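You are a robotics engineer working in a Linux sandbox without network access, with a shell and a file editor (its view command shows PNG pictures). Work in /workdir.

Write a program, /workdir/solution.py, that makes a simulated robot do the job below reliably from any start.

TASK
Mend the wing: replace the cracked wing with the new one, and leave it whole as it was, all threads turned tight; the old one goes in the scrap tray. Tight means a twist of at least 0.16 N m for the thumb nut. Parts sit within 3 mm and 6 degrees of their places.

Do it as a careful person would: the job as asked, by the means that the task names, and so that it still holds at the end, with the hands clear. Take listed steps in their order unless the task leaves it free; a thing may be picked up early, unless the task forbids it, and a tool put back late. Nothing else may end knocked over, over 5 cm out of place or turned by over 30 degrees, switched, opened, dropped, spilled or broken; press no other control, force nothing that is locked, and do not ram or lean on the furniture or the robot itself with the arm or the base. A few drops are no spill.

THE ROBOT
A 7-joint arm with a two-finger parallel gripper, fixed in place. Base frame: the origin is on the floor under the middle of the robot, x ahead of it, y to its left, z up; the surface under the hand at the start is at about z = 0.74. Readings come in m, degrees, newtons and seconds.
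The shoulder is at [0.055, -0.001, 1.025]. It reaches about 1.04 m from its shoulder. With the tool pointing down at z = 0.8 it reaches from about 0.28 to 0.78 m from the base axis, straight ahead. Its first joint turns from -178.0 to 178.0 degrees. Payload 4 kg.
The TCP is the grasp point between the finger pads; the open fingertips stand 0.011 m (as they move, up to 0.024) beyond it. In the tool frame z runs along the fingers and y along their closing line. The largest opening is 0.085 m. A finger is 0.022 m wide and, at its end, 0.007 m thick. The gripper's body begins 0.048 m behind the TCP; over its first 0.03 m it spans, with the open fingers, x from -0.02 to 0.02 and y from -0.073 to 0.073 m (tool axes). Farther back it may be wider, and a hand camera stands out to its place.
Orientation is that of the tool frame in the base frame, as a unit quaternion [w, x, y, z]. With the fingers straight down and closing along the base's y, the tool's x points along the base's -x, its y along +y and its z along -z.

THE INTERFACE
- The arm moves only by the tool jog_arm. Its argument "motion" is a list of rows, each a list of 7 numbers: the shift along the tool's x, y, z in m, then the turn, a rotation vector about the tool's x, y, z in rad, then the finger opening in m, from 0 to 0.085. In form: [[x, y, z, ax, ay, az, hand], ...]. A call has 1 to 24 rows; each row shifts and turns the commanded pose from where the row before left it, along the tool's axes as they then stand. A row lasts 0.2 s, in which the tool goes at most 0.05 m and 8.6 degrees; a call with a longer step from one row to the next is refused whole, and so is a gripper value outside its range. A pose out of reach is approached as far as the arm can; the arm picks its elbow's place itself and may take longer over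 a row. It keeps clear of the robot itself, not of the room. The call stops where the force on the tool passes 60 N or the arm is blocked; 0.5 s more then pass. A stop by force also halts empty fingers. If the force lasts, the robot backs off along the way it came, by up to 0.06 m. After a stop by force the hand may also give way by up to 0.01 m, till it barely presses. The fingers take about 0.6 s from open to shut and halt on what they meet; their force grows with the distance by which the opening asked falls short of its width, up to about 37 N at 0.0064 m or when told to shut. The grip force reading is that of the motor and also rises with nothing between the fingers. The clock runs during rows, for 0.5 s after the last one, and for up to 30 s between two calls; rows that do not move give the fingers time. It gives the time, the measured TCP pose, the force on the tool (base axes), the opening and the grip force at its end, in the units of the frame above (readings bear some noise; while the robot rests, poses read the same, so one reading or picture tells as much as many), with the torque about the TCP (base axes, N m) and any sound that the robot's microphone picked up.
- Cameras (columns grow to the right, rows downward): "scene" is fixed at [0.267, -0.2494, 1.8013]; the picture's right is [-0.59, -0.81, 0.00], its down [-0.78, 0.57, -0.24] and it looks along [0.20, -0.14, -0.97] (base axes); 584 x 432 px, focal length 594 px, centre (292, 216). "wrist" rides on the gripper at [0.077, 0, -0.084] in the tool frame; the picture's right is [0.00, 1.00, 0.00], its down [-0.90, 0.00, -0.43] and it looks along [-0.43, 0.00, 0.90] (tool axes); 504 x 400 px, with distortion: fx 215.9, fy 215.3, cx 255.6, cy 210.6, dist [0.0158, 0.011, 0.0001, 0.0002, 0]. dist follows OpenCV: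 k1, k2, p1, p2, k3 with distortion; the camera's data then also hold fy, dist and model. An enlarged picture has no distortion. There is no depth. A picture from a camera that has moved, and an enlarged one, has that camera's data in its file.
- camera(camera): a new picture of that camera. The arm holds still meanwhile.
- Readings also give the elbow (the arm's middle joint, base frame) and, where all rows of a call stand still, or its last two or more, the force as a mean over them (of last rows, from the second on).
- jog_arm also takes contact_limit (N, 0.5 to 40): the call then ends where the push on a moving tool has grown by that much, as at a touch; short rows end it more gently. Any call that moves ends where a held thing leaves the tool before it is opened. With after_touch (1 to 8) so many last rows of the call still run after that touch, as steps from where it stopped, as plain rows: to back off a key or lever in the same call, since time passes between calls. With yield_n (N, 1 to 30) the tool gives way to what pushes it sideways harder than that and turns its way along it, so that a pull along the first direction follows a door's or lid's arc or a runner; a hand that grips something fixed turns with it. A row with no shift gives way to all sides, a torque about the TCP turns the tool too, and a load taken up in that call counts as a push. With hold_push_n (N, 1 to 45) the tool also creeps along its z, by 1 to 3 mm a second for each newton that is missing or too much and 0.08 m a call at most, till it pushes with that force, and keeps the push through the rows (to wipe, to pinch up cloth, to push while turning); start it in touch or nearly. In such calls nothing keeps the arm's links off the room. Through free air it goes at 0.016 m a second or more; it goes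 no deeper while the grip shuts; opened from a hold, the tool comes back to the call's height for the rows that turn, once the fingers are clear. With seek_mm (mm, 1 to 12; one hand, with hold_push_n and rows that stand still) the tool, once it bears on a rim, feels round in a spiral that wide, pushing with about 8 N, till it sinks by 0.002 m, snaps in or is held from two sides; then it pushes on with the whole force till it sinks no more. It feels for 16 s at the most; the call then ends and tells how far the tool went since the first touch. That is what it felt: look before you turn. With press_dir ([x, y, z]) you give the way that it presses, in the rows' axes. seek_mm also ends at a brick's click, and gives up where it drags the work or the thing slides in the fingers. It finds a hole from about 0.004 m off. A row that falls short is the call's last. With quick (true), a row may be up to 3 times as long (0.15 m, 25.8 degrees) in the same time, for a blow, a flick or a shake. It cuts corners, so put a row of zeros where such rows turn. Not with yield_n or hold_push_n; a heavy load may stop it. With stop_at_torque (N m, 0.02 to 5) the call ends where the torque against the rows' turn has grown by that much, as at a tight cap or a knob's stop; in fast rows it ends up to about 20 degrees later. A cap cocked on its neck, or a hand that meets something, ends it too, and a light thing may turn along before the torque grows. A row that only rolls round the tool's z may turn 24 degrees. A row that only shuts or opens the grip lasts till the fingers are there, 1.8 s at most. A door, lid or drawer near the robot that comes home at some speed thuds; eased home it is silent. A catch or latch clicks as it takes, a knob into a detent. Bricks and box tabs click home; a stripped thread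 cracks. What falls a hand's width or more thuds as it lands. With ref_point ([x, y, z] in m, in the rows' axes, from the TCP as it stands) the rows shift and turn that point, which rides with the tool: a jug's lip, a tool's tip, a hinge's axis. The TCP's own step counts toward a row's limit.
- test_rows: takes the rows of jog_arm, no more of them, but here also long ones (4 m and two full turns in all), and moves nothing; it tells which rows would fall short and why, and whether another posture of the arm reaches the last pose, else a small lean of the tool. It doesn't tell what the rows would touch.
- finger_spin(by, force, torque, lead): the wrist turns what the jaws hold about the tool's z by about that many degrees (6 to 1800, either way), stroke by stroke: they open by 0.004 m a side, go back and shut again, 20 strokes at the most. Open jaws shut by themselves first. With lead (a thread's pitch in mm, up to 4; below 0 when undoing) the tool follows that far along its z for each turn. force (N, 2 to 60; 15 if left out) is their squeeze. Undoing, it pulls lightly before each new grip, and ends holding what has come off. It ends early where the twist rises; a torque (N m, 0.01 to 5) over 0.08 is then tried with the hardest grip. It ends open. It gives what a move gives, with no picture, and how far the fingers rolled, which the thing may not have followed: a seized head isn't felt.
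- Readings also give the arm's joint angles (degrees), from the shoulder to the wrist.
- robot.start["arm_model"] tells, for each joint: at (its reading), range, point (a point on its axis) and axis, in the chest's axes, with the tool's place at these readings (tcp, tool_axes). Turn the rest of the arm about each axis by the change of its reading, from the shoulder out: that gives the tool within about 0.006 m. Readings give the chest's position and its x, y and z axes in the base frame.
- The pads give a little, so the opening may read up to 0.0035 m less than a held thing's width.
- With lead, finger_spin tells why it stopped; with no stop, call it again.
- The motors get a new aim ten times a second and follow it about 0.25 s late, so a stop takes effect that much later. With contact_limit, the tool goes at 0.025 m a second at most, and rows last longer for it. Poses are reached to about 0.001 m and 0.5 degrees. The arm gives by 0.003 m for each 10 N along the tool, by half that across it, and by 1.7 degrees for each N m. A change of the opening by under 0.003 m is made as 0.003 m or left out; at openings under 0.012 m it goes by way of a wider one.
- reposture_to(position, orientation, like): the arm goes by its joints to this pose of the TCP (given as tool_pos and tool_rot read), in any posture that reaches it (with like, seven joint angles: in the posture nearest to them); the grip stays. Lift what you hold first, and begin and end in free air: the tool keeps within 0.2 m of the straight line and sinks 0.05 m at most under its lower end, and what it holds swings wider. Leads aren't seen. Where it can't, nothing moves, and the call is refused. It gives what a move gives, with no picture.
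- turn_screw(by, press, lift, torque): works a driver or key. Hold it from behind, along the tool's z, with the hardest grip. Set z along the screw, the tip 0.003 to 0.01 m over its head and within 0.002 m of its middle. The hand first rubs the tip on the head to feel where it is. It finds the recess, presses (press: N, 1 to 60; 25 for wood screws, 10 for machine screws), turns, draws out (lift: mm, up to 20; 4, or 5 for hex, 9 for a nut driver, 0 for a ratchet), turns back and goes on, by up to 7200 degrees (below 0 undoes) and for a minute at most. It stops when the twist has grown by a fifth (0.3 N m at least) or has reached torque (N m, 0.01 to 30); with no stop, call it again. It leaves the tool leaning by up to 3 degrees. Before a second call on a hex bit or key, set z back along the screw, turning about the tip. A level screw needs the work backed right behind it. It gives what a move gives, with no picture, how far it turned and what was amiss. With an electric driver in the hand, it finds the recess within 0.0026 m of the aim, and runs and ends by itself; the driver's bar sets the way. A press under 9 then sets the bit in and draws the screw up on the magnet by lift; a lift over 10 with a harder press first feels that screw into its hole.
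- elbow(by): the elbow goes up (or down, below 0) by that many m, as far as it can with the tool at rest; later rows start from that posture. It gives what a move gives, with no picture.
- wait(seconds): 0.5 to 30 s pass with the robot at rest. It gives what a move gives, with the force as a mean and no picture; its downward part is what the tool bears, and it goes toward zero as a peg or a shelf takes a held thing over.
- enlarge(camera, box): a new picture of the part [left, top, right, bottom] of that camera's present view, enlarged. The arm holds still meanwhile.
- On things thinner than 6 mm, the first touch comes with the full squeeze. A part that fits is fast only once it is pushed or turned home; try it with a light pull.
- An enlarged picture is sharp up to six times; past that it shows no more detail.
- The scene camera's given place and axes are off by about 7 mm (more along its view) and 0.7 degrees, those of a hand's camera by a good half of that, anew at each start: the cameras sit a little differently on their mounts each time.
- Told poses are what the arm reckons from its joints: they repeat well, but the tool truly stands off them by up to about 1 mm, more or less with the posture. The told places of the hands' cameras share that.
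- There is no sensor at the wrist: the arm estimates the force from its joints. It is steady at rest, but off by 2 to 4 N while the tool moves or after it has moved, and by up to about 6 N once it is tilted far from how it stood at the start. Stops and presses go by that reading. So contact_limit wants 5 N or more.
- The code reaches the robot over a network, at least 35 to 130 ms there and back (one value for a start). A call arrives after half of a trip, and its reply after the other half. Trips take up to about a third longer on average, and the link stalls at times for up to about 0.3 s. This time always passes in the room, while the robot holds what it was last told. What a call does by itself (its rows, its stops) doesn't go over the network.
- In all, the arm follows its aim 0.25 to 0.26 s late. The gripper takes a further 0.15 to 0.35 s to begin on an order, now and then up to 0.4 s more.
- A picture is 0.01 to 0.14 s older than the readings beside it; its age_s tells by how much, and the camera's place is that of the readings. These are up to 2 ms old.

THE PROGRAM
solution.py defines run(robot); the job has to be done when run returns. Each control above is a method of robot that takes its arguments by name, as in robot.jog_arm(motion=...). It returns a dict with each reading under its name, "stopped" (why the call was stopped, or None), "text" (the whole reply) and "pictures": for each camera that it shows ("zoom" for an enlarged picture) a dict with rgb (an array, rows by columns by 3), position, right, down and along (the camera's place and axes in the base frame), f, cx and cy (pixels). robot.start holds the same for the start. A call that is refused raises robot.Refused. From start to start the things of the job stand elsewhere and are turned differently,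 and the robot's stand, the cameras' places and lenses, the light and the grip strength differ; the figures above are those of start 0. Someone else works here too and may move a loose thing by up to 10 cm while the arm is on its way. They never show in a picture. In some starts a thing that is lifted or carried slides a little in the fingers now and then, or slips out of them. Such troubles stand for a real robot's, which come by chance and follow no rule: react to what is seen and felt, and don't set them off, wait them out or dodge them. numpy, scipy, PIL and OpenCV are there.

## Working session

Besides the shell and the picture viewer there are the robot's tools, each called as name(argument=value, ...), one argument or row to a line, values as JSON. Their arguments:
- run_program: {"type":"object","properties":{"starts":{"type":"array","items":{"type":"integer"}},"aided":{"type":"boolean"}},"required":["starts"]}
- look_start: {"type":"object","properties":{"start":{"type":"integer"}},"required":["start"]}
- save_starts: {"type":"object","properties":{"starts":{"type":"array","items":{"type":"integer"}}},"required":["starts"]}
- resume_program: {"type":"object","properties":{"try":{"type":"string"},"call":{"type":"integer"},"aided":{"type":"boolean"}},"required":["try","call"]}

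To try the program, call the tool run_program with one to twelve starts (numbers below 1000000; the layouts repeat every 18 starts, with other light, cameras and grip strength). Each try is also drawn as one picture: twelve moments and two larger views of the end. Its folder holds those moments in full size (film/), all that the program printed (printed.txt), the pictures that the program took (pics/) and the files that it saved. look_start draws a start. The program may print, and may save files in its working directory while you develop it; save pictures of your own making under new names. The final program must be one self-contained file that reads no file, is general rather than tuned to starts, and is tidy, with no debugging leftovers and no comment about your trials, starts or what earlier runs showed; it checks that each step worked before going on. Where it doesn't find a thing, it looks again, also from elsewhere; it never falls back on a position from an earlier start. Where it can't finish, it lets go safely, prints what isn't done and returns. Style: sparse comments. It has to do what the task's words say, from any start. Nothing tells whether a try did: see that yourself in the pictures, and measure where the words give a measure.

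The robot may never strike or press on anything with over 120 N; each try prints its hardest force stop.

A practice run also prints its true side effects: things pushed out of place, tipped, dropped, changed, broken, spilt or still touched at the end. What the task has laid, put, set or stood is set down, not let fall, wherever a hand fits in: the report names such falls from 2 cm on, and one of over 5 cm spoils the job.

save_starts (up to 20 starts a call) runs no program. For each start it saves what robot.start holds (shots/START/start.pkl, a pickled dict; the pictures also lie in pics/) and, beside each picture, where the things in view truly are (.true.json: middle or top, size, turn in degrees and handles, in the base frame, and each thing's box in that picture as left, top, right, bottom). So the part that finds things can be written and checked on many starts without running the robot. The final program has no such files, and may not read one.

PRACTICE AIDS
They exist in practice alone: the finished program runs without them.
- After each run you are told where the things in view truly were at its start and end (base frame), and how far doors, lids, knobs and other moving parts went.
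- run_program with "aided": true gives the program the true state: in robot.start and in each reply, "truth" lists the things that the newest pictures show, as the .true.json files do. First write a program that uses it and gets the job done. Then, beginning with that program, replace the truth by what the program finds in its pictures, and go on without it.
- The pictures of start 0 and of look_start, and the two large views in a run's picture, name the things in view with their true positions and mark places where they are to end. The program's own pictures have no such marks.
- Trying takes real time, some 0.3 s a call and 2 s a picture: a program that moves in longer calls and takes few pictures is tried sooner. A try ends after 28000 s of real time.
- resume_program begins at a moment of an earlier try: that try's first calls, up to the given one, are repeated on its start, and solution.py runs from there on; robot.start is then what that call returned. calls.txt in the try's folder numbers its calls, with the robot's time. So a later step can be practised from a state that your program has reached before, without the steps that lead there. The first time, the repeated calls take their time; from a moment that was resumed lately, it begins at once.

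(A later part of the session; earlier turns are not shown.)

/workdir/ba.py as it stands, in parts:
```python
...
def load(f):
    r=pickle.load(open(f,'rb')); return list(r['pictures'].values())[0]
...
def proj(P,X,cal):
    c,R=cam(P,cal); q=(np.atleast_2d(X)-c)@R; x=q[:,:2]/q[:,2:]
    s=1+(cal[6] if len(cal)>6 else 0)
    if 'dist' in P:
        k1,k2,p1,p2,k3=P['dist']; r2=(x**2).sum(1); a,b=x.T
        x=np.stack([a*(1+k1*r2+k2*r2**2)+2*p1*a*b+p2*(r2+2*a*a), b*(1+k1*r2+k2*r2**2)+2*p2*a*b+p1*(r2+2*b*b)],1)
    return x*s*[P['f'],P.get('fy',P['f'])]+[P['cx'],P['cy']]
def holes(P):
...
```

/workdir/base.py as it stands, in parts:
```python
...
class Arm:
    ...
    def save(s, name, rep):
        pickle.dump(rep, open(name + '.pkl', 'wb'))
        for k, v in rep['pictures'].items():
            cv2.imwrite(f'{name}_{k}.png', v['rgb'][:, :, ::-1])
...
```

```bash
cd /workdir; for d in $(ls -d runs/*|tail -4); do cut -c1-130 $d/printed.txt | head -19 ; done
```

```text
go 3.5 [0.6753, 0.019, 0.9031] y125.2 F [0.1, -0.5, 1.5] Mz 0.14 0.0316 0.0  
go 6.4 [0.6745, 0.0185, 0.8427] y125.4 F [0.0, 0.7, 1.2] Mz 0.12 0.0316 0.1  
go 7.6 [0.6747, 0.0183, 0.8422] y124.8 F [-0.9, -0.3, 1.7] Mz 0.15 0.024 37.4  
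roll -17 0.8426 8.8 [0.6748, 0.0184, 0.8422] y108.6 F [0.6, -0.1, 1.5] Mz 0.45 0.024 37.8  
     [(-90.0, 0.823), (-106.0, 0.823)]
roll -17 0.8426 10.0 [0.6749, 0.018, 0.8422] y91.1 F [0.1, 0.0, 0.3] Mz 0.15 0.0236 37.8  
     [(-90.0, 0.823), (-109.0, 0.823)]
roll -17 0.8426 11.2 [0.675, 0.0184, 0.8422] y74.7 F [-1.5, -0.2, 2.7] Mz 0.41 0.0236 37.7  
     [(-90.0, 0.823), (-116.0, 0.823)]
roll -17 0.8426 12.4 [0.6749, 0.0177, 0.8422] y57.2 F [0.1, -2.0, 1.9] Mz 0.14 0.024 37.7  
     [(-90.0, 0.823), (-119.0, 0.823)]
go 13.6 [0.6749, 0.0177, 0.8422] y56.8 F [1.4, -1.7, 1.3] Mz 0.02 0.0308 0.1  
go 14.8 [0.6749, 0.0177, 0.8422] y56.8 F [2.4, -1.9, 1.0] Mz -0.02 0.024 38.2  
roll 68 0.8426 16.2 [0.6752, 0.0173, 0.8418] y125.1 F [1.2, 0.1, 0.6] Mz 0.23 0.0232 37.3  
     [(-90.0, 0.823), (-72.0, 0.823)]
go 17.4 [0.6754, 0.0173, 0.843] y125.1 F [0.5, -1.3, -0.3] Mz 0.09 0.0312 0.1  
go 18.7 [0.675, 0.0177, 0.8428] y125.0 F [1.7, -0.1, 2.2] Mz 0.07 0.0232 6.3  
roll -68 0.8426 21.1 [0.6747, 0.0176, 0.8427] y57.1 F [1.0, -2.0, 0.8] Mz 0.17 0.024 10.2  
     [(-90.0, 0.823), (-91.0, 0.823)]
go 2.7 [0.5752, 0.1676, 0.9032] y125.0 F [0.1, -0.3, 0.1] Mz 0.05 0.031 0.0  
go 4.8 [0.575, 0.1674, 0.843] y125.1 F [0.2, -0.5, -1.0] Mz 0.16 0.031 0.1  
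go 5.8 [0.5755, 0.1676, 0.8429] y125.1 F [1.6, 0.6, -1.1] Mz 0.13 0.0241 36.6  
roll -17 0.8427 7.7 [0.5753, 0.1675, 0.8429] y108.3 F [-1.0, 0.1, 0.4] Mz 0.29 0.0241 36.7  
     [(-90.0, 0.823), (-107.0, 0.823)]
roll -17 0.8427 8.9 [0.5751, 0.1674, 0.8427] y91.1 F [-0.4, -0.5, -0.2] Mz 0.26 0.0238 36.7  
     [(-90.0, 0.823), (-107.0, 0.823)]
roll -17 0.8427 10.1 [0.575, 0.1682, 0.8423] y74.7 F [0.4, -0.8, -0.3] Mz 0.51 0.0238 36.6  
     [(-90.0, 0.823), (-116.0, 0.823)]
roll -17 0.8427 11.4 [0.5744, 0.1675, 0.8424] y57.2 F [0.4, -0.4, 0.5] Mz 0.24 0.0238 37.0  
     [(-90.0, 0.823), (-117.0, 0.823)]
go 12.6 [0.5744, 0.1676, 0.8425] y57.0 F [0.7, -0.3, 0.6] Mz 0.13 0.031 0.1  
go 13.9 [0.5744, 0.1676, 0.8425] y56.9 F [0.6, -0.5, 0.9] Mz 0.12 0.0238 36.4  
roll 68 0.8427 15.3 [0.5754, 0.1672, 0.8423] y125.0 F [-0.7, -1.9, 0.3] Mz 0.1 0.023 37.3  
     [(-90.0, 0.823), (-72.0, 0.823)]
go 16.8 [0.5745, 0.1675, 0.8423] y124.9 F [-0.3, -1.5, 0.4] Mz 0.1 0.0313 0.1  
go 18.0 [0.5749, 0.1678, 0.8424] y124.9 F [1.5, -0.3, 0.6] Mz 0.12 0.023 5.5  
roll -68 0.8427 20.4 [0.5748, 0.1685, 0.8415] y57.0 F [-0.1, 0.4, 0.4] Mz 0.08 0.0241 9.4  
     [(-90.0, 0.823), (-88.0, 0.823)]
go 2.2 [0.5754, 0.0685, 0.9015] y125.0 F [-1.1, 0.6, 0.8] Mz -0.1 0.0313 0.0  
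go 4.3 [0.5753, 0.0676, 0.8424] y125.0 F [-0.8, 2.1, 0.1] Mz -0.03 0.0313 0.0  
go 5.5 [0.575, 0.0674, 0.8422] y125.0 F [-1.7, 1.5, 0.5] Mz 0.02 0.0236 35.4  
roll -17 0.8425 6.6 [0.575, 0.0674, 0.8422] y108.6 F [-1.0, 0.9, -0.1] Mz 0.28 0.0236 34.9  
     [(-90.0, 0.823), (-106.0, 0.823)]
roll -17 0.8425 8.6 [0.5747, 0.0679, 0.8415] y91.1 F [0.9, 1.3, 0.1] Mz 0.05 0.0232 34.7  
     [(-90.0, 0.823), (-107.0, 0.823)]
roll -17 0.8425 10.5 [0.5748, 0.0679, 0.8417] y74.4 F [0.7, 0.7, -2.8] Mz 0.07 0.0236 34.2  
     [(-90.0, 0.823), (-116.0, 0.823)]
roll -17 0.8425 11.7 [0.5748, 0.0677, 0.8416] y57.1 F [-3.8, -0.3, -1.0] Mz 0.17 0.0236 35.4  
     [(-90.0, 0.823), (-118.0, 0.823)]
go 13.7 [0.5751, 0.0687, 0.8416] y57.0 F [-1.0, 0.9, 1.1] Mz -0.01 0.0316 0.0  
go 15.9 [0.5752, 0.0682, 0.8415] y57.0 F [-1.0, 0.5, 1.5] Mz 0.1 0.0236 34.9  
roll 68 0.8425 17.3 [0.5749, 0.0679, 0.8415] y125.4 F [-2.0, 2.7, -2.9] Mz -0.09 0.0232 34.9  
     [(-90.0, 0.823), (-73.0, 0.823)]
go 18.5 [0.5751, 0.068, 0.8426] y125.1 F [-0.8, -0.3, 1.6] Mz -0.07 0.0313 0.1  
go 19.6 [0.5749, 0.068, 0.8424] y125.1 F [-1.2, 0.1, 1.5] Mz -0.09 0.0232 9.8  
roll -68 0.8425 22.0 [0.5755, 0.0687, 0.8416] y56.9 F [-0.4, -0.1, 0.4] Mz 0.01 0.0239 11.4  
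     [(-90.0, 0.823), (-96.0, 0.823)]
go 3.5 [0.5748, 0.0184, 0.9032] y125.1 F [-0.5, -1.1, 1.9] Mz 0.17 0.0312 0.2  
go 6.3 [0.5754, 0.0174, 0.8438] y125.1 F [1.3, -2.0, 0.9] Mz 0.07 0.0312 0.0  
  settle 7.4 [0.5753, 0.0177, 0.8419] y125.1 F [1.7, -1.4, 1.2] Mz 0.29 0.0312 0.1  
go 8.6 [0.5752, 0.0176, 0.8419] y125.1 F [1.6, -2.2, 1.5] Mz 0.24 0.024 29.5  
roll -17 0.8423 9.7 [0.5751, 0.0175, 0.8419] y108.6 F [0.6, -3.0, 2.4] Mz 0.2 0.024 29.6  
     [(-90.0, 0.823), (-106.0, 0.823)]
roll -17 0.8423 11.6 [0.575, 0.0178, 0.8409] y91.0 F [1.2, -0.6, 1.2] Mz 0.13 0.0232 29.8  
     [(-90.0, 0.823), (-107.0, 0.823)]
roll -17 0.8423 13.5 [0.575, 0.0177, 0.8408] y74.2 F [1.6, -1.3, -1.9] Mz 0.25 0.0236 29.8  
     [(-90.0, 0.823), (-117.0, 0.823)]
roll -17 0.8423 14.6 [0.5751, 0.0182, 0.8405] y57.1 F [2.1, -1.3, -3.1] Mz 0.32 0.024 29.8  
     [(-90.0, 0.823), (-119.0, 0.823)]
go 17.2 [0.5753, 0.0181, 0.8394] y57.1 F [0.9, -1.8, 3.9] Mz 0.17 0.0316 0.6  
go 18.4 [0.5751, 0.0185, 0.8401] y57.1 F [0.7, -0.9, 5.3] Mz -0.15 0.024 30.0  
roll 68 0.8423 19.9 [0.5756, 0.0167, 0.8402] y125.1 F [4.1, -0.9, -2.3] Mz -0.03 0.0232 29.3  
     [(-90.0, 0.823), (-71.0, 0.823)]
go 20.8 [0.5748, 0.018, 0.8418] y125.1 F [1.8, 0.1, 0.8] Mz 0.04 0.0312 0.1  
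go 21.8 [0.5749, 0.018, 0.8418] y125.1 F [1.8, 0.2, 0.8] Mz -0.01 0.0232 5.1  
roll -68 0.8423 24.9 [0.5746, 0.0175, 0.8408] y57.0 F [0.0, -2.5, 0.5] Mz 0.06 0.024 8.1  
```

```bash
cd /workdir; python3 - <<'EOF'
from ba import *
Ps=[load(f) for f in sorted(glob.glob('runs/003_start1/z*.pkl'))+['runs/003_start1/g1z.pkl','runs/002_start1/w2z.pkl']]
N=np.array([[0.675,0.082,0.83],[0.675,0.018,0.83]])
obs=[]
for i,P in enumerate(Ps):
    h=holes(P); p=proj(P,N,np.zeros(6))
    for j in range(2):
        d=np.linalg.norm(h[:,:2]-p[j],axis=1)
        if d.min()<40: obs.append((i,j,h[d.argmin(),:2]))
def res(x):
    return np.concatenate([proj(Ps[i],np.r_[x[2*j:2*j+2],0.8303],x[4:])[0]-uv for i,j,uv in obs])
s=least_squares(res,np.r_[N[:,:2].ravel(),np.zeros(6)],x_scale=0.001); print(s.x*1000,s.fun.std()); np.save('cal1.npy',s.x[4:])
for n in ('w5z','w6z'):
    P=load(f'runs/002_start1/{n}.pkl'); cv2.imwrite(f'v/{n}.png',cv2.resize(P['rgb'][:,:,::-1],None,fx=3,fy=3,interpolation=cv2.INTER_CUBIC))
EOF
```

```text
[673.89361688  82.02468364 673.92759658  18.07982349  -3.61729239
  -1.56840907  -1.58781363  -5.27938359   4.5090991   -5.32591394] 0.42650516343971967
```

View /workdir/v/w5z.png

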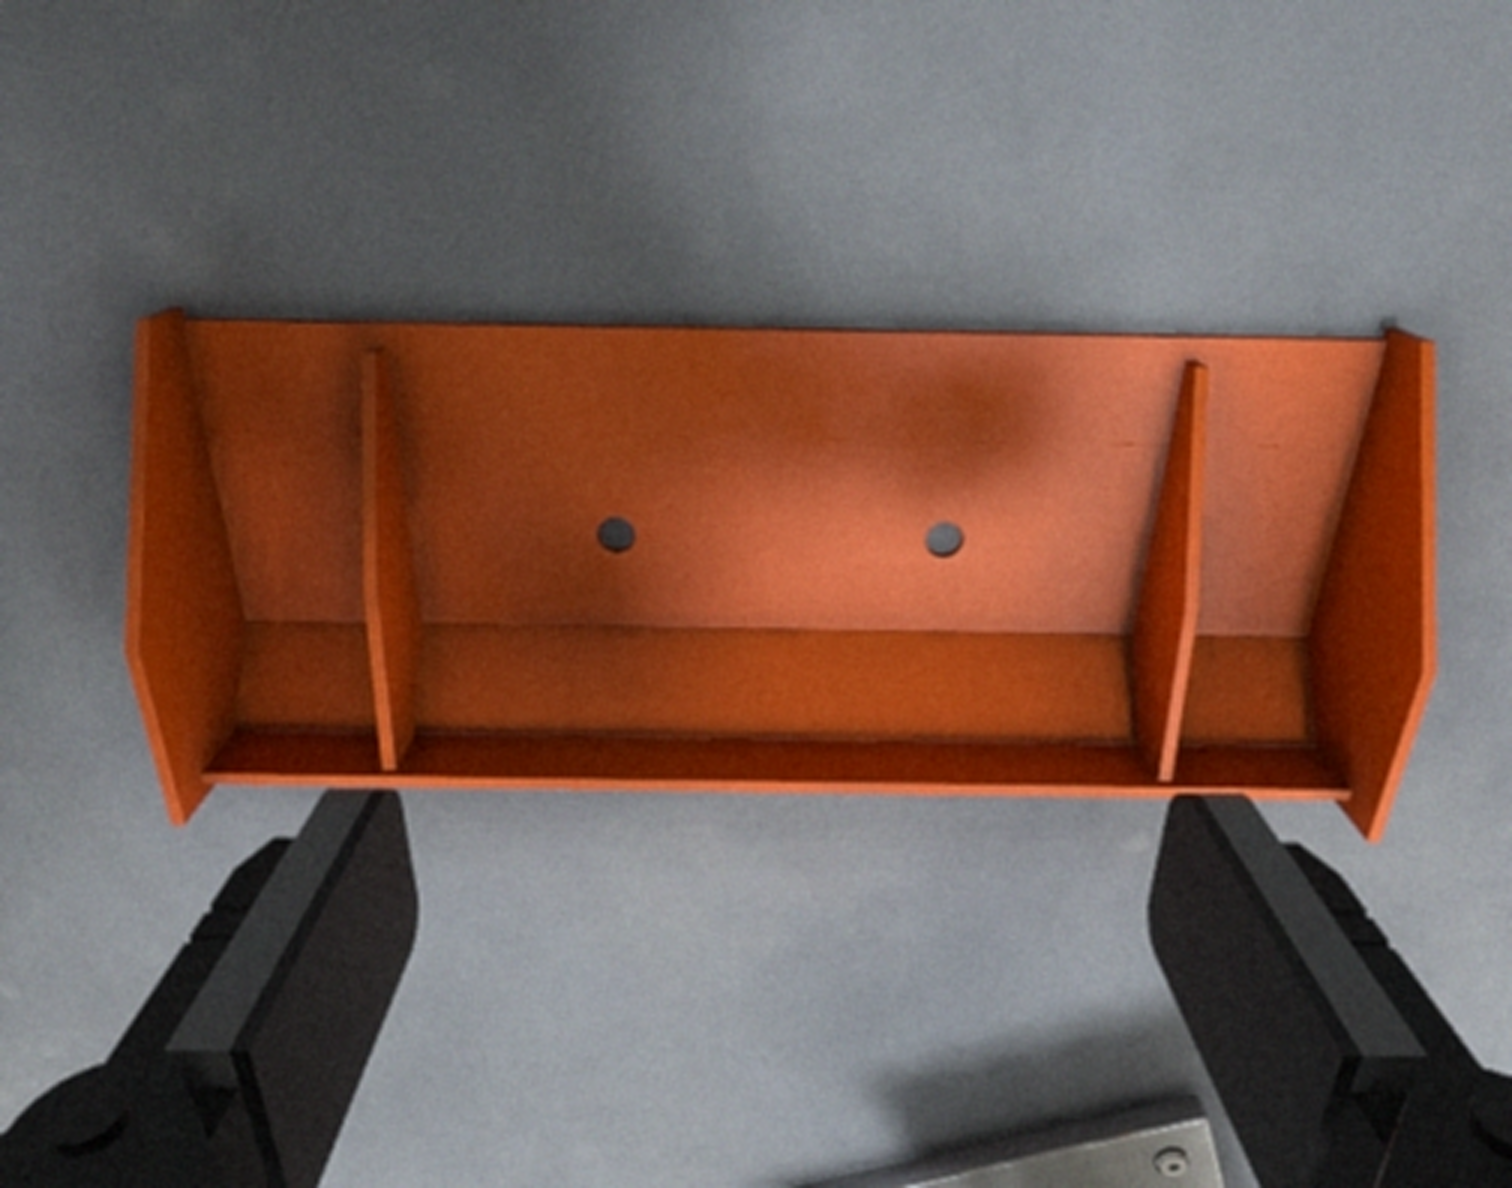

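View /workdir/v/w6z.png

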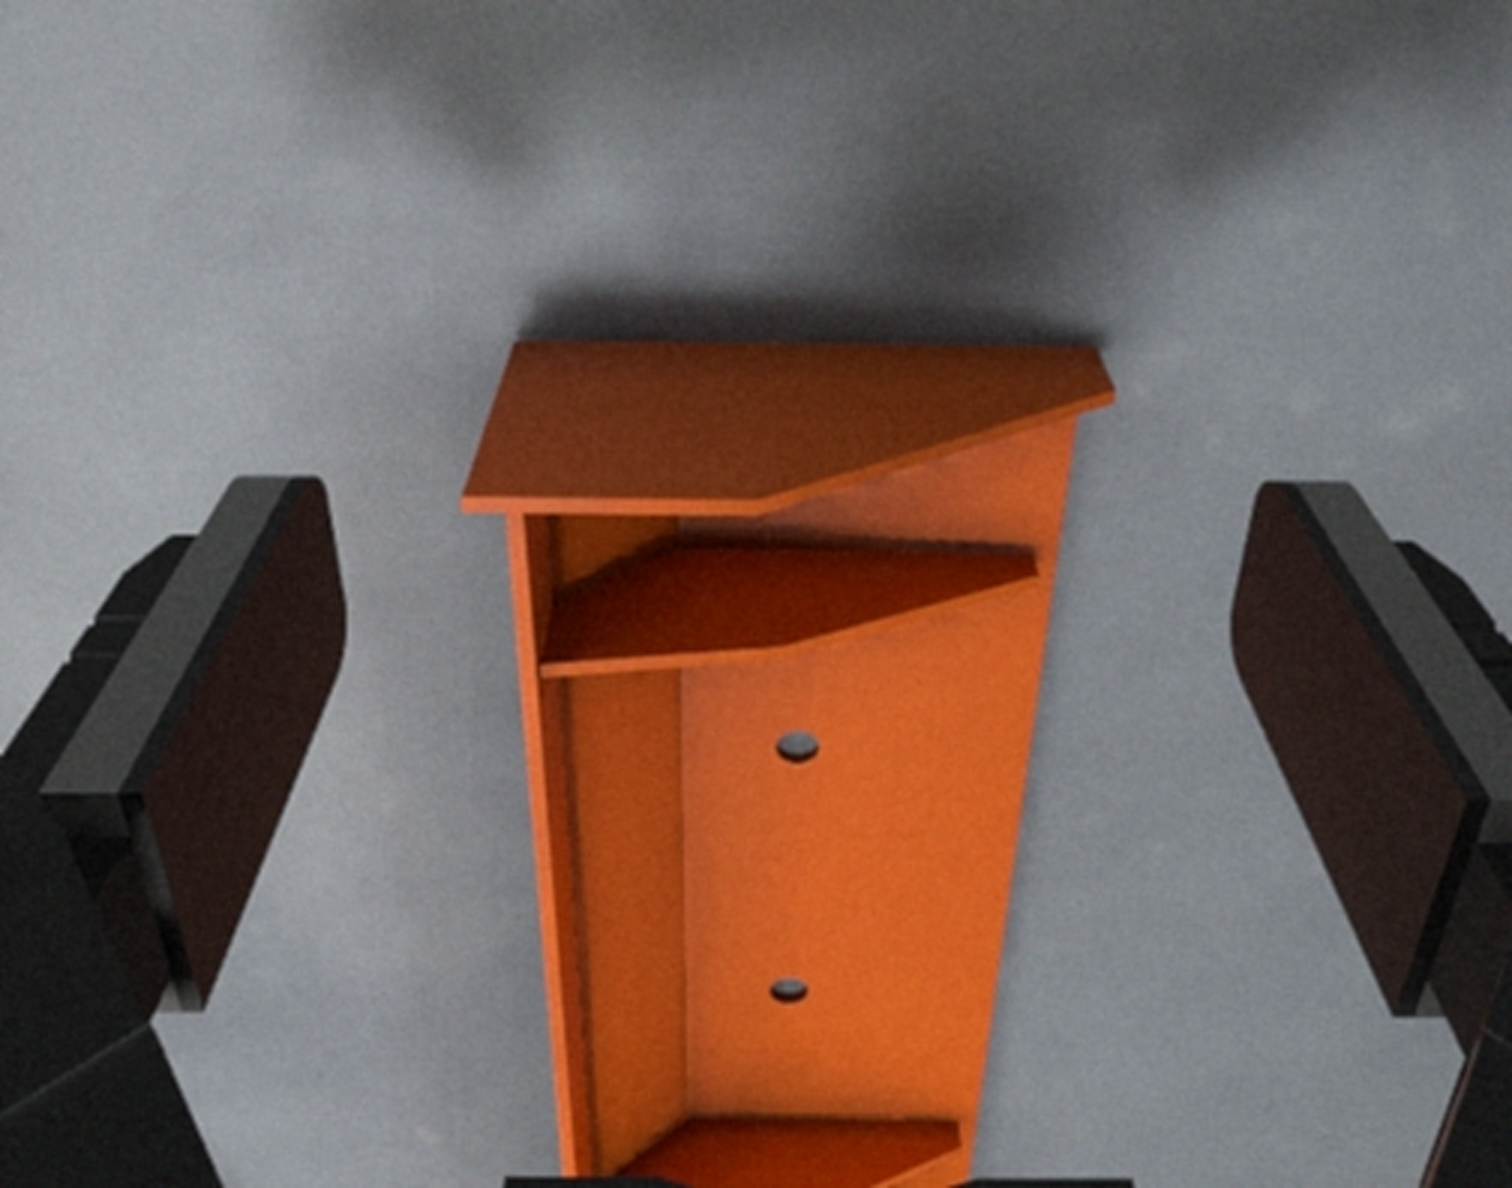

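```bash
cd /workdir && ls && cat base.py && cat ba.py && cat mont.py && ls runs
```

```text
ba.py
base.py
cal1.npy
mont.py
pics
runs
shots
solution.py
start0
v
import numpy as np, cv2, pickle
from scipy.spatial.transform import Rotation as Rot

def quat_R(q):
    return Rot.from_quat([q[1], q[2], q[3], q[0]]).as_matrix()

def down_R(yaw, pitch=0.0, roll=0.0):
    """yaw: direction (deg) of tool x in base"""
    a = np.radians(yaw)
    x = np.array([np.cos(a), np.sin(a), 0]); z = np.array([0, 0, -1.0])
    R = np.column_stack([x, np.cross(z, x), z])
    return R @ Rot.from_euler('yx', [pitch, roll], degrees=True).as_matrix()

class Arm:
    def __init__(s, robot):
        s.r = robot; s.last = robot.start; s.sync(); s.hand = min(0.085, robot.start['width']); s.n = 0
    def sync(s):
        s.p = np.array(s.last['tool_pos']); s.R = quat_R(s.last['tool_rot'])
    def go(s, p=None, R=None, hand=None, v=0.04, w=8.0, extra=0, **kw):
        p = s.p if p is None else np.array(p, float); R = s.R if R is None else R
        if hand is not None: s.hand = hand
        rv = Rot.from_matrix(s.R.T @ R).as_rotvec()
        n = max(1, int(np.ceil(np.linalg.norm(p - s.p) / v)), int(np.ceil(np.degrees(np.linalg.norm(rv)) / w)))
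        rows = []; Rc = s.R.copy(); d = (p - s.p) / n
        for i in range(n):
            rows.append([*(Rc.T @ d), *(rv / n), s.hand]); Rc = Rc @ Rot.from_rotvec(rv / n).as_matrix()
        rows += [[0] * 6 + [s.hand]] * extra
        for i in range(0, len(rows), 24):
            s.last = s.r.jog_arm(motion=[[float(x) for x in r] for r in rows[i:i + 24]], **kw)
            if s.last['stopped']: break
        s.p, s.R = p, R
        if s.last['stopped']: s.sync()
        st(s.last, 'go')
        return s.last
    def save(s, name, rep):
        pickle.dump(rep, open(name + '.pkl', 'wb'))
        for k, v in rep['pictures'].items():
            cv2.imwrite(f'{name}_{k}.png', v['rgb'][:, :, ::-1])
def tr(r):
    for t in r.get('truth',[]):
        if not any(k in t['name'] for k in ('leaf','scrap','wheel','tub','box')): print('      ',t['name'],t['centre'],t['yaw'],t['tilt'],t['foot_top_z'])
QUIET=[False]
def st(r,tag=''):
    if QUIET[0]: return
    R=quat_R(r['tool_rot'])
    ex={k:v for k,v in r.items() if not k.startswith('stopped') and k not in ('clock','tool_pos','tool_rot','contact_force','mean force','moment','width','grasp_force','stopped','text','truth','pictures','elbow','joint angles','chest position','chest axes',"joints allow a turn about the tool's z of")}
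    print(tag[:24],r['clock'],r['tool_pos'],'y%.1f'%np.degrees(np.arctan2(R[1,0],R[0,0])),'F',r['contact_force'],'Mz',r['moment'][2],r['width'],r['grasp_force'],(r['stopped'] or '')[:200],ex or '')
def nuts(r): print('     ',[ (t['centre'],t['yaw'],t['tilt'],t['foot_top_z']) for t in r['truth'] if t['name'] in('thumb nut','wing clamp')])
def roll(s, deg, dz=0.0, w=23.9, extra=0, **kw):
    """deg>0: yaw increases (undo)"""
    n=int(np.ceil(abs(deg)/w))
    s.last=s.r.jog_arm(motion=[[0,0,-dz/n,0,0,float(-np.radians(deg)/n),s.hand]]*n+[[0]*6+[s.hand]]*extra, **kw)
    s.p=s.p+[0,0,dz]; s.R=s.R@Rot.from_euler('z',-deg,degrees=True).as_matrix()
    if s.last['stopped']: s.sync()
    st(s.last,'roll %.0f %.4f'%(deg,s.p[2])); return s.last
def settle(s, p, tol=0.0008, tolz=0.0008, n=6):
    p=np.array(p,float)
    for i in range(n):
        m=np.array(s.last['tool_pos']); d=m-s.p
        s.p=s.p+np.where(abs(d)>0.001,d,0.35*d)
        e=p-m
        if np.hypot(*e[:2])<tol and abs(e[2])<tolz: return
        d=s.R.T@(p-s.p); h=s.hand
        s.last=s.r.jog_arm(motion=[[float(d[0]),float(d[1]),float(d[2])-0.002,0,0,0,h],[0,0,0.002,0,0,0,h],[0]*6+[h]]); s.p=p
        st(s.last,'  settle')
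def nut1(r): print('       ',[ (t['centre'],t['yaw'],t['tilt']) for t in r['truth'] if t['name'] in('thumb nut','wing clamp')][:2])
import numpy as np, cv2, pickle, glob
from scipy.optimize import least_squares
from scipy.spatial.transform import Rotation as Rot
from scipy import ndimage as ndi
def load(f):
    r=pickle.load(open(f,'rb')); return list(r['pictures'].values())[0]
def cam(P,cal):
    R=np.column_stack([P['right'],P['down'],P['along']]); u,_,vt=np.linalg.svd(R); R=u@vt
    return P['position']+R@cal[:3], R@Rot.from_rotvec(cal[3:6]).as_matrix()
def proj(P,X,cal):
    c,R=cam(P,cal); q=(np.atleast_2d(X)-c)@R; x=q[:,:2]/q[:,2:]
    s=1+(cal[6] if len(cal)>6 else 0)
    if 'dist' in P:
        k1,k2,p1,p2,k3=P['dist']; r2=(x**2).sum(1); a,b=x.T
        x=np.stack([a*(1+k1*r2+k2*r2**2)+2*p1*a*b+p2*(r2+2*a*a), b*(1+k1*r2+k2*r2**2)+2*p2*a*b+p1*(r2+2*b*b)],1)
    return x*s*[P['f'],P.get('fy',P['f'])]+[P['cx'],P['cy']]
def holes(P):
    im=cv2.GaussianBlur(P['rgb'],(0,0),0.8).astype(float); r,g,b=im.transpose(2,0,1)
    y=np.minimum(r,g*1.3)-b
    m=(y>45)&(g>0.55*r)
    lab,n=ndi.label(ndi.binary_fill_holes(m)&~m); out=[]
    for i in range(1,n+1):
        k=lab==i
        if k.sum()>100:
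            ring=ndi.binary_dilation(k,iterations=6)&~ndi.binary_dilation(k,iterations=3)
            k2=ndi.binary_fill_holes(ndi.binary_dilation(k,iterations=4)&(y<0.65*np.median(y[ring])))
            v,u=np.nonzero(k2); out.append((u.mean(),v.mean(),k2.sum()))
    return np.array(out)
if __name__=='__main__':
    Ps=[load(f) for f in sorted(glob.glob('runs/003_start1/z*.pkl'))+['runs/003_start1/g1z.pkl','runs/002_start1/w2z.pkl']]
    N=np.array([[0.675,0.082,0.83],[0.675,0.018,0.83]])
    obs=[]
    for i,P in enumerate(Ps):
        h=holes(P); p=proj(P,N,np.zeros(6))
        for j in range(2):
            d=np.linalg.norm(h[:,:2]-p[j],axis=1)
            if d.min()<40: obs.append((i,j,h[d.argmin(),:2])); print(i,j,h[d.argmin()].round(1),(h[d.argmin(),:2]-p[j]).round(1))
    for off in (0,0.5):
      for nc in (6,7):
        def res(x):
            return np.concatenate([proj(Ps[i],x[3*j:3*j+3],x[6:])[0]-uv-off for i,j,uv in obs])
        s=least_squares(res,np.r_[N.ravel(),np.zeros(nc)],x_scale=0.001)
        print(off,nc,(s.x*1000).round(2),s.fun.std(), (np.sqrt(np.diag(np.linalg.inv(s.jac.T@s.jac)))*1000*s.fun.std()).round(2))
        if nc==6: print(s.fun.reshape(-1,2).round(1).T); np.save('cal1.npy',s.x[6:])
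import sys,cv2,numpy as np
def mont(files,out,cols=3,h=520):
    ims=[]
    for f in files:
        m=cv2.imread(f) if isinstance(f,str) else f
        m=cv2.resize(m,None,fx=h/m.shape[0],fy=h/m.shape[0],interpolation=cv2.INTER_CUBIC)
        if isinstance(f,str): cv2.putText(m,'/'.join(f.split('/')[-3:])[-40:],(5,18),0,0.5,(0,255,255),1)
        ims.append(m)
    w=max(m.shape[1] for m in ims)
    ims=[np.pad(m,((0,0),(0,w-m.shape[1]),(0,0))) for m in ims]
    while len(ims)%cols: ims.append(ims[0]*0)
    cv2.imwrite(out,np.vstack([np.hstack(ims[i:i+cols]) for i in range(0,len(ims),cols)]))
if __name__=='__main__':
    mont(sys.argv[4:],sys.argv[1],int(sys.argv[2]),int(sys.argv[3]))
002_start1
003_start1
004_start1
005_start1
006_start1
007_start1
008_start1
009_start1
010_start1
011_start1
012_start1
013_start1
013_start12
013_start14
013_start3
```

View /workdir/start0/pics/000_scene.png

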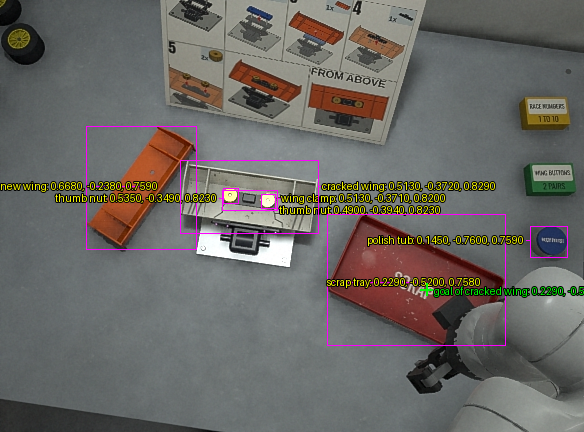

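View /workdir/v/w5z.png

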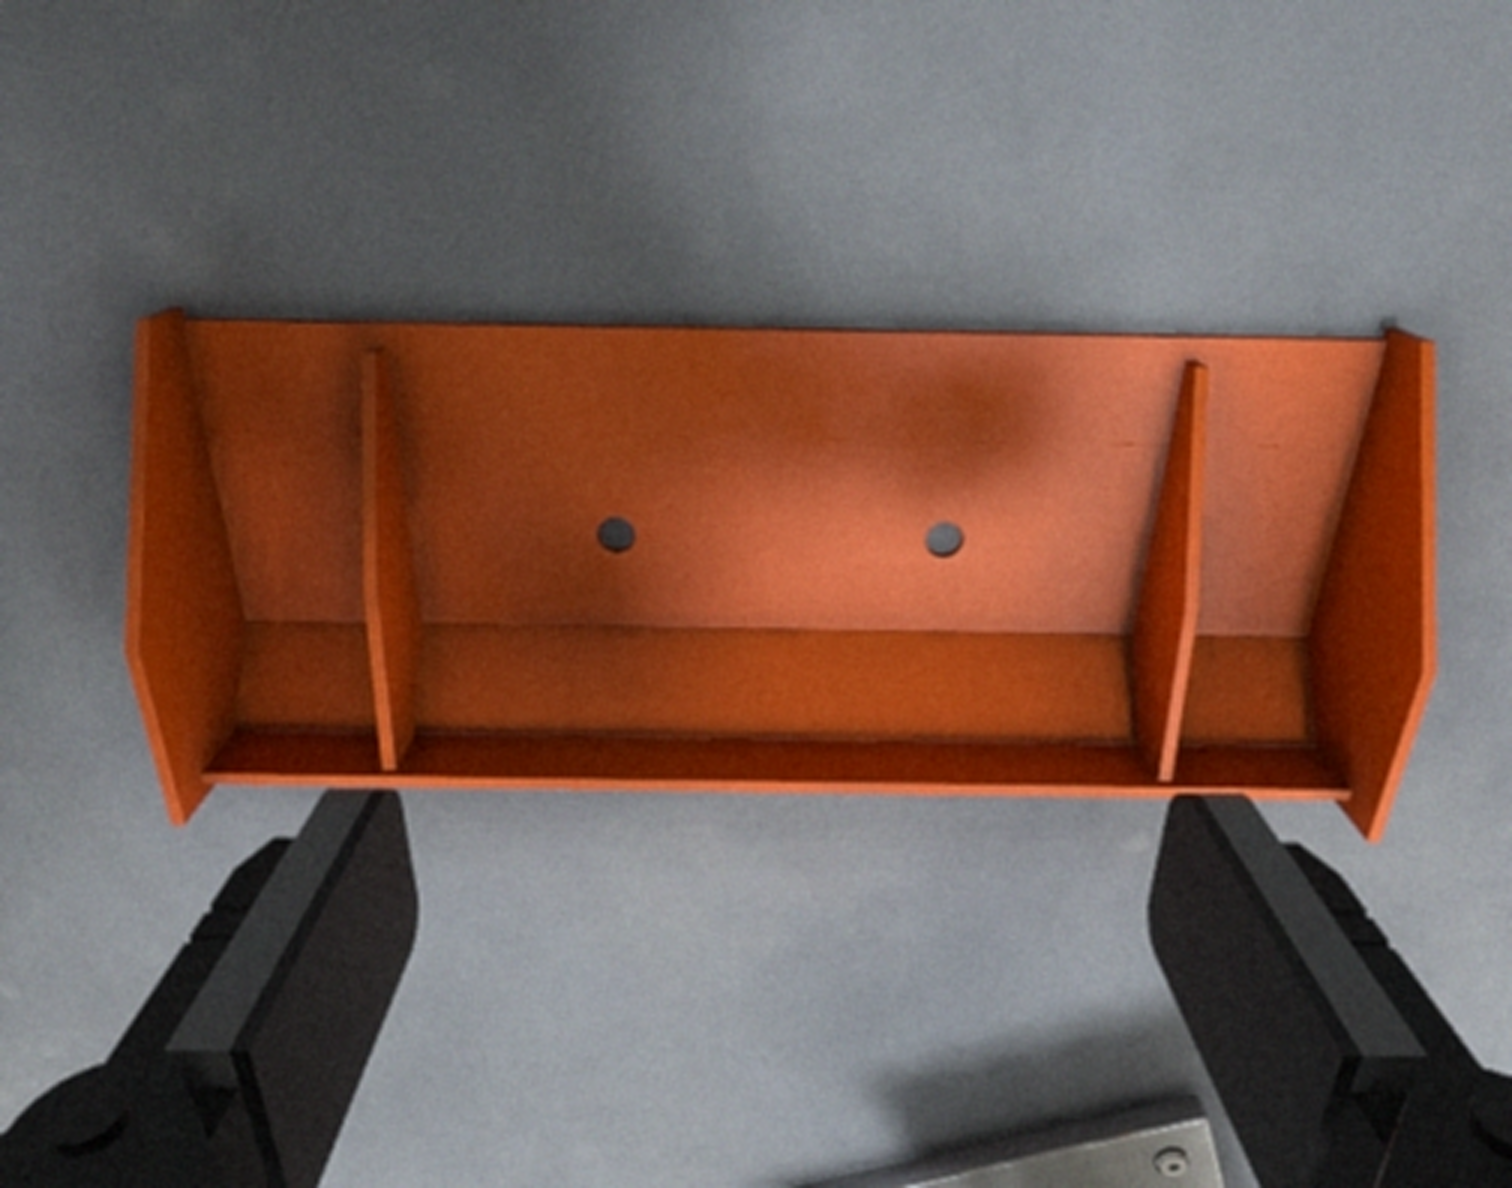

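View /workdir/v/w6z.png

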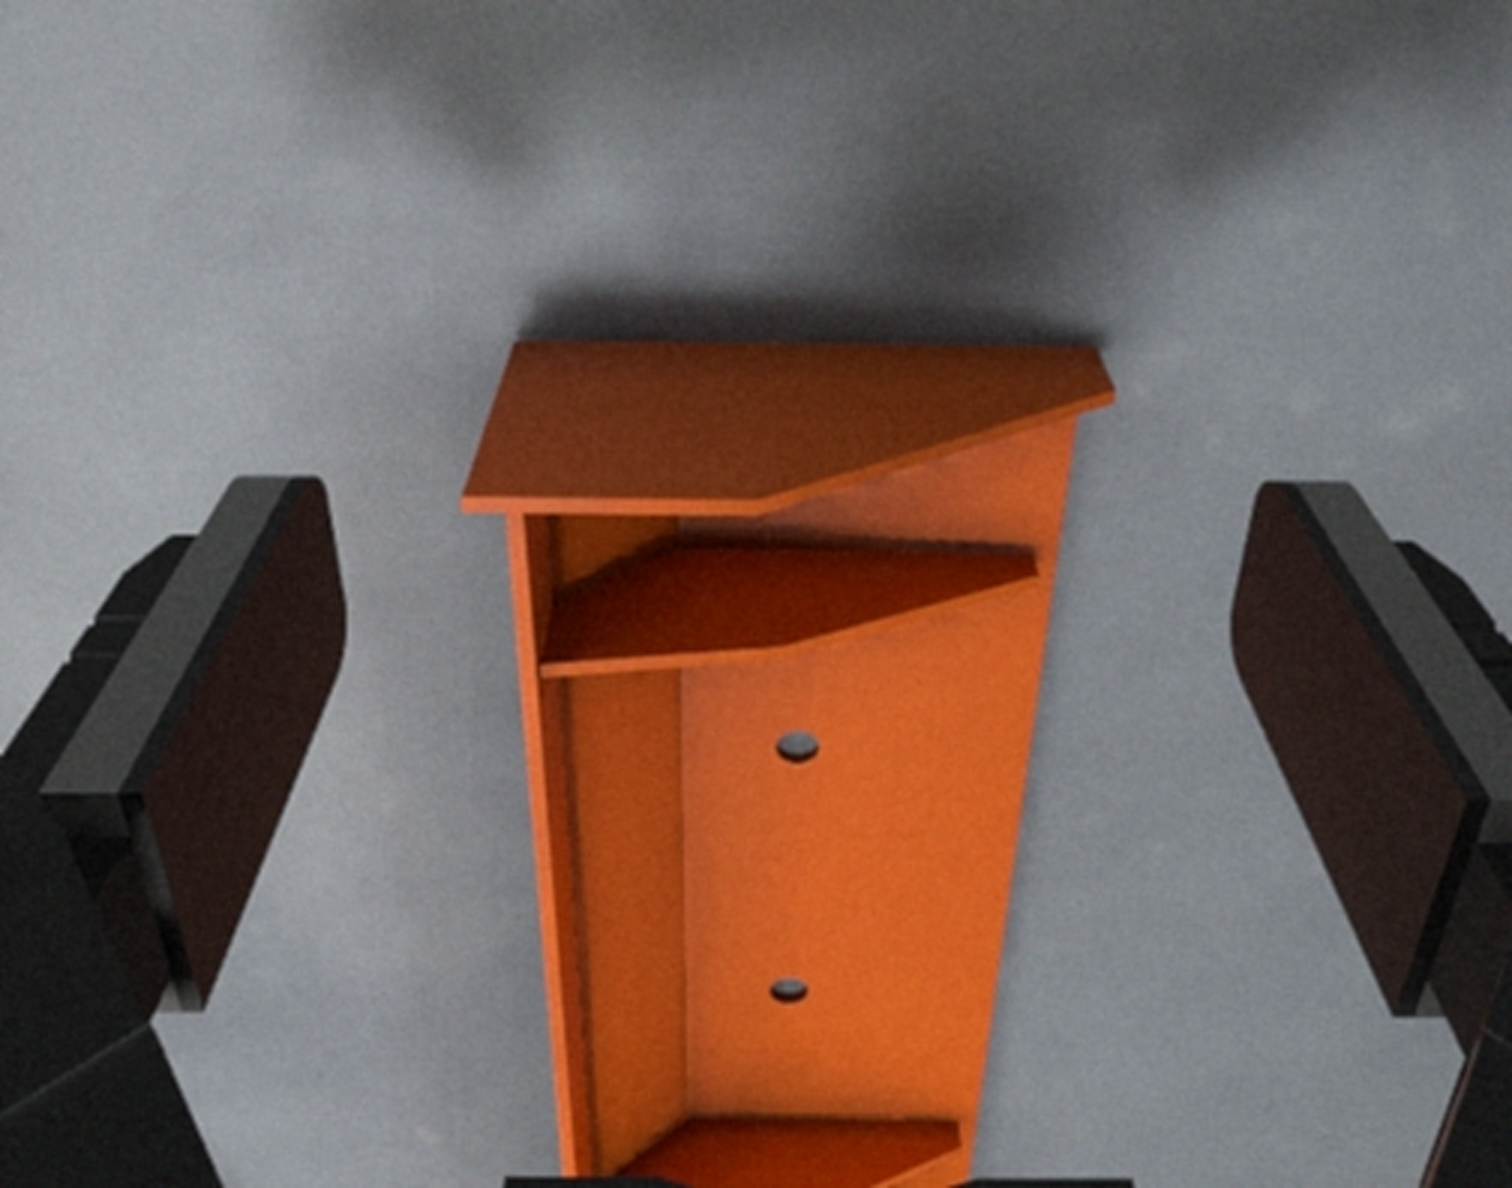

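```bash
cd /workdir && python3 -c "
import json
for s in range(18):
    t=json.load(open(f'shots/{s}/pics/000_scene.true.json'))['things']
    print(s,[(x['name'][:9],x['centre'][:2],round(x['yaw'])) for x in t if x['name'] not in ('thumb nut','wing clamp')])
"; ls v runs/002_start1
```

```text
runs/002_start1:
calls.txt
film
film.png
leaf.pkl
leaf1.pkl
leaf1_zoom.png
leaf2.pkl
leaf2_zoom.png
leaf3.pkl
leaf3_zoom.png
leaf_zoom.png
new.pkl
new_zoom.png
old.pkl
old_zoom.png
pics
printed.txt
solution.py
w1.pkl
w1_wrist.png
w2.pkl
w2_wrist.png
w2z.pkl
w2z_zoom.png
w3.pkl
w3_wrist.png
w4.pkl
w4_wrist.png
w4z.pkl
w4z_zoom.png
w5.pkl
w5_wrist.png
w5z.pkl
w5z_zoom.png
w6.pkl
w6_wrist.png
w6z.pkl
w6z_zoom.png

v:
a.png
b.png
c.png
sheet0.png
sheet1.png
sheet2.png
w5z.png
w6z.pngTraceback (most recent call last):
  File "<string>", line 5, in <module>
    print(s,[(x['name'][:9],x['centre'][:2],round(x['yaw'])) for x in t if x['name'] not in ('thumb nut','wing clamp')])
                            ~^^^^^^^^^^
KeyError: 'centre'
```

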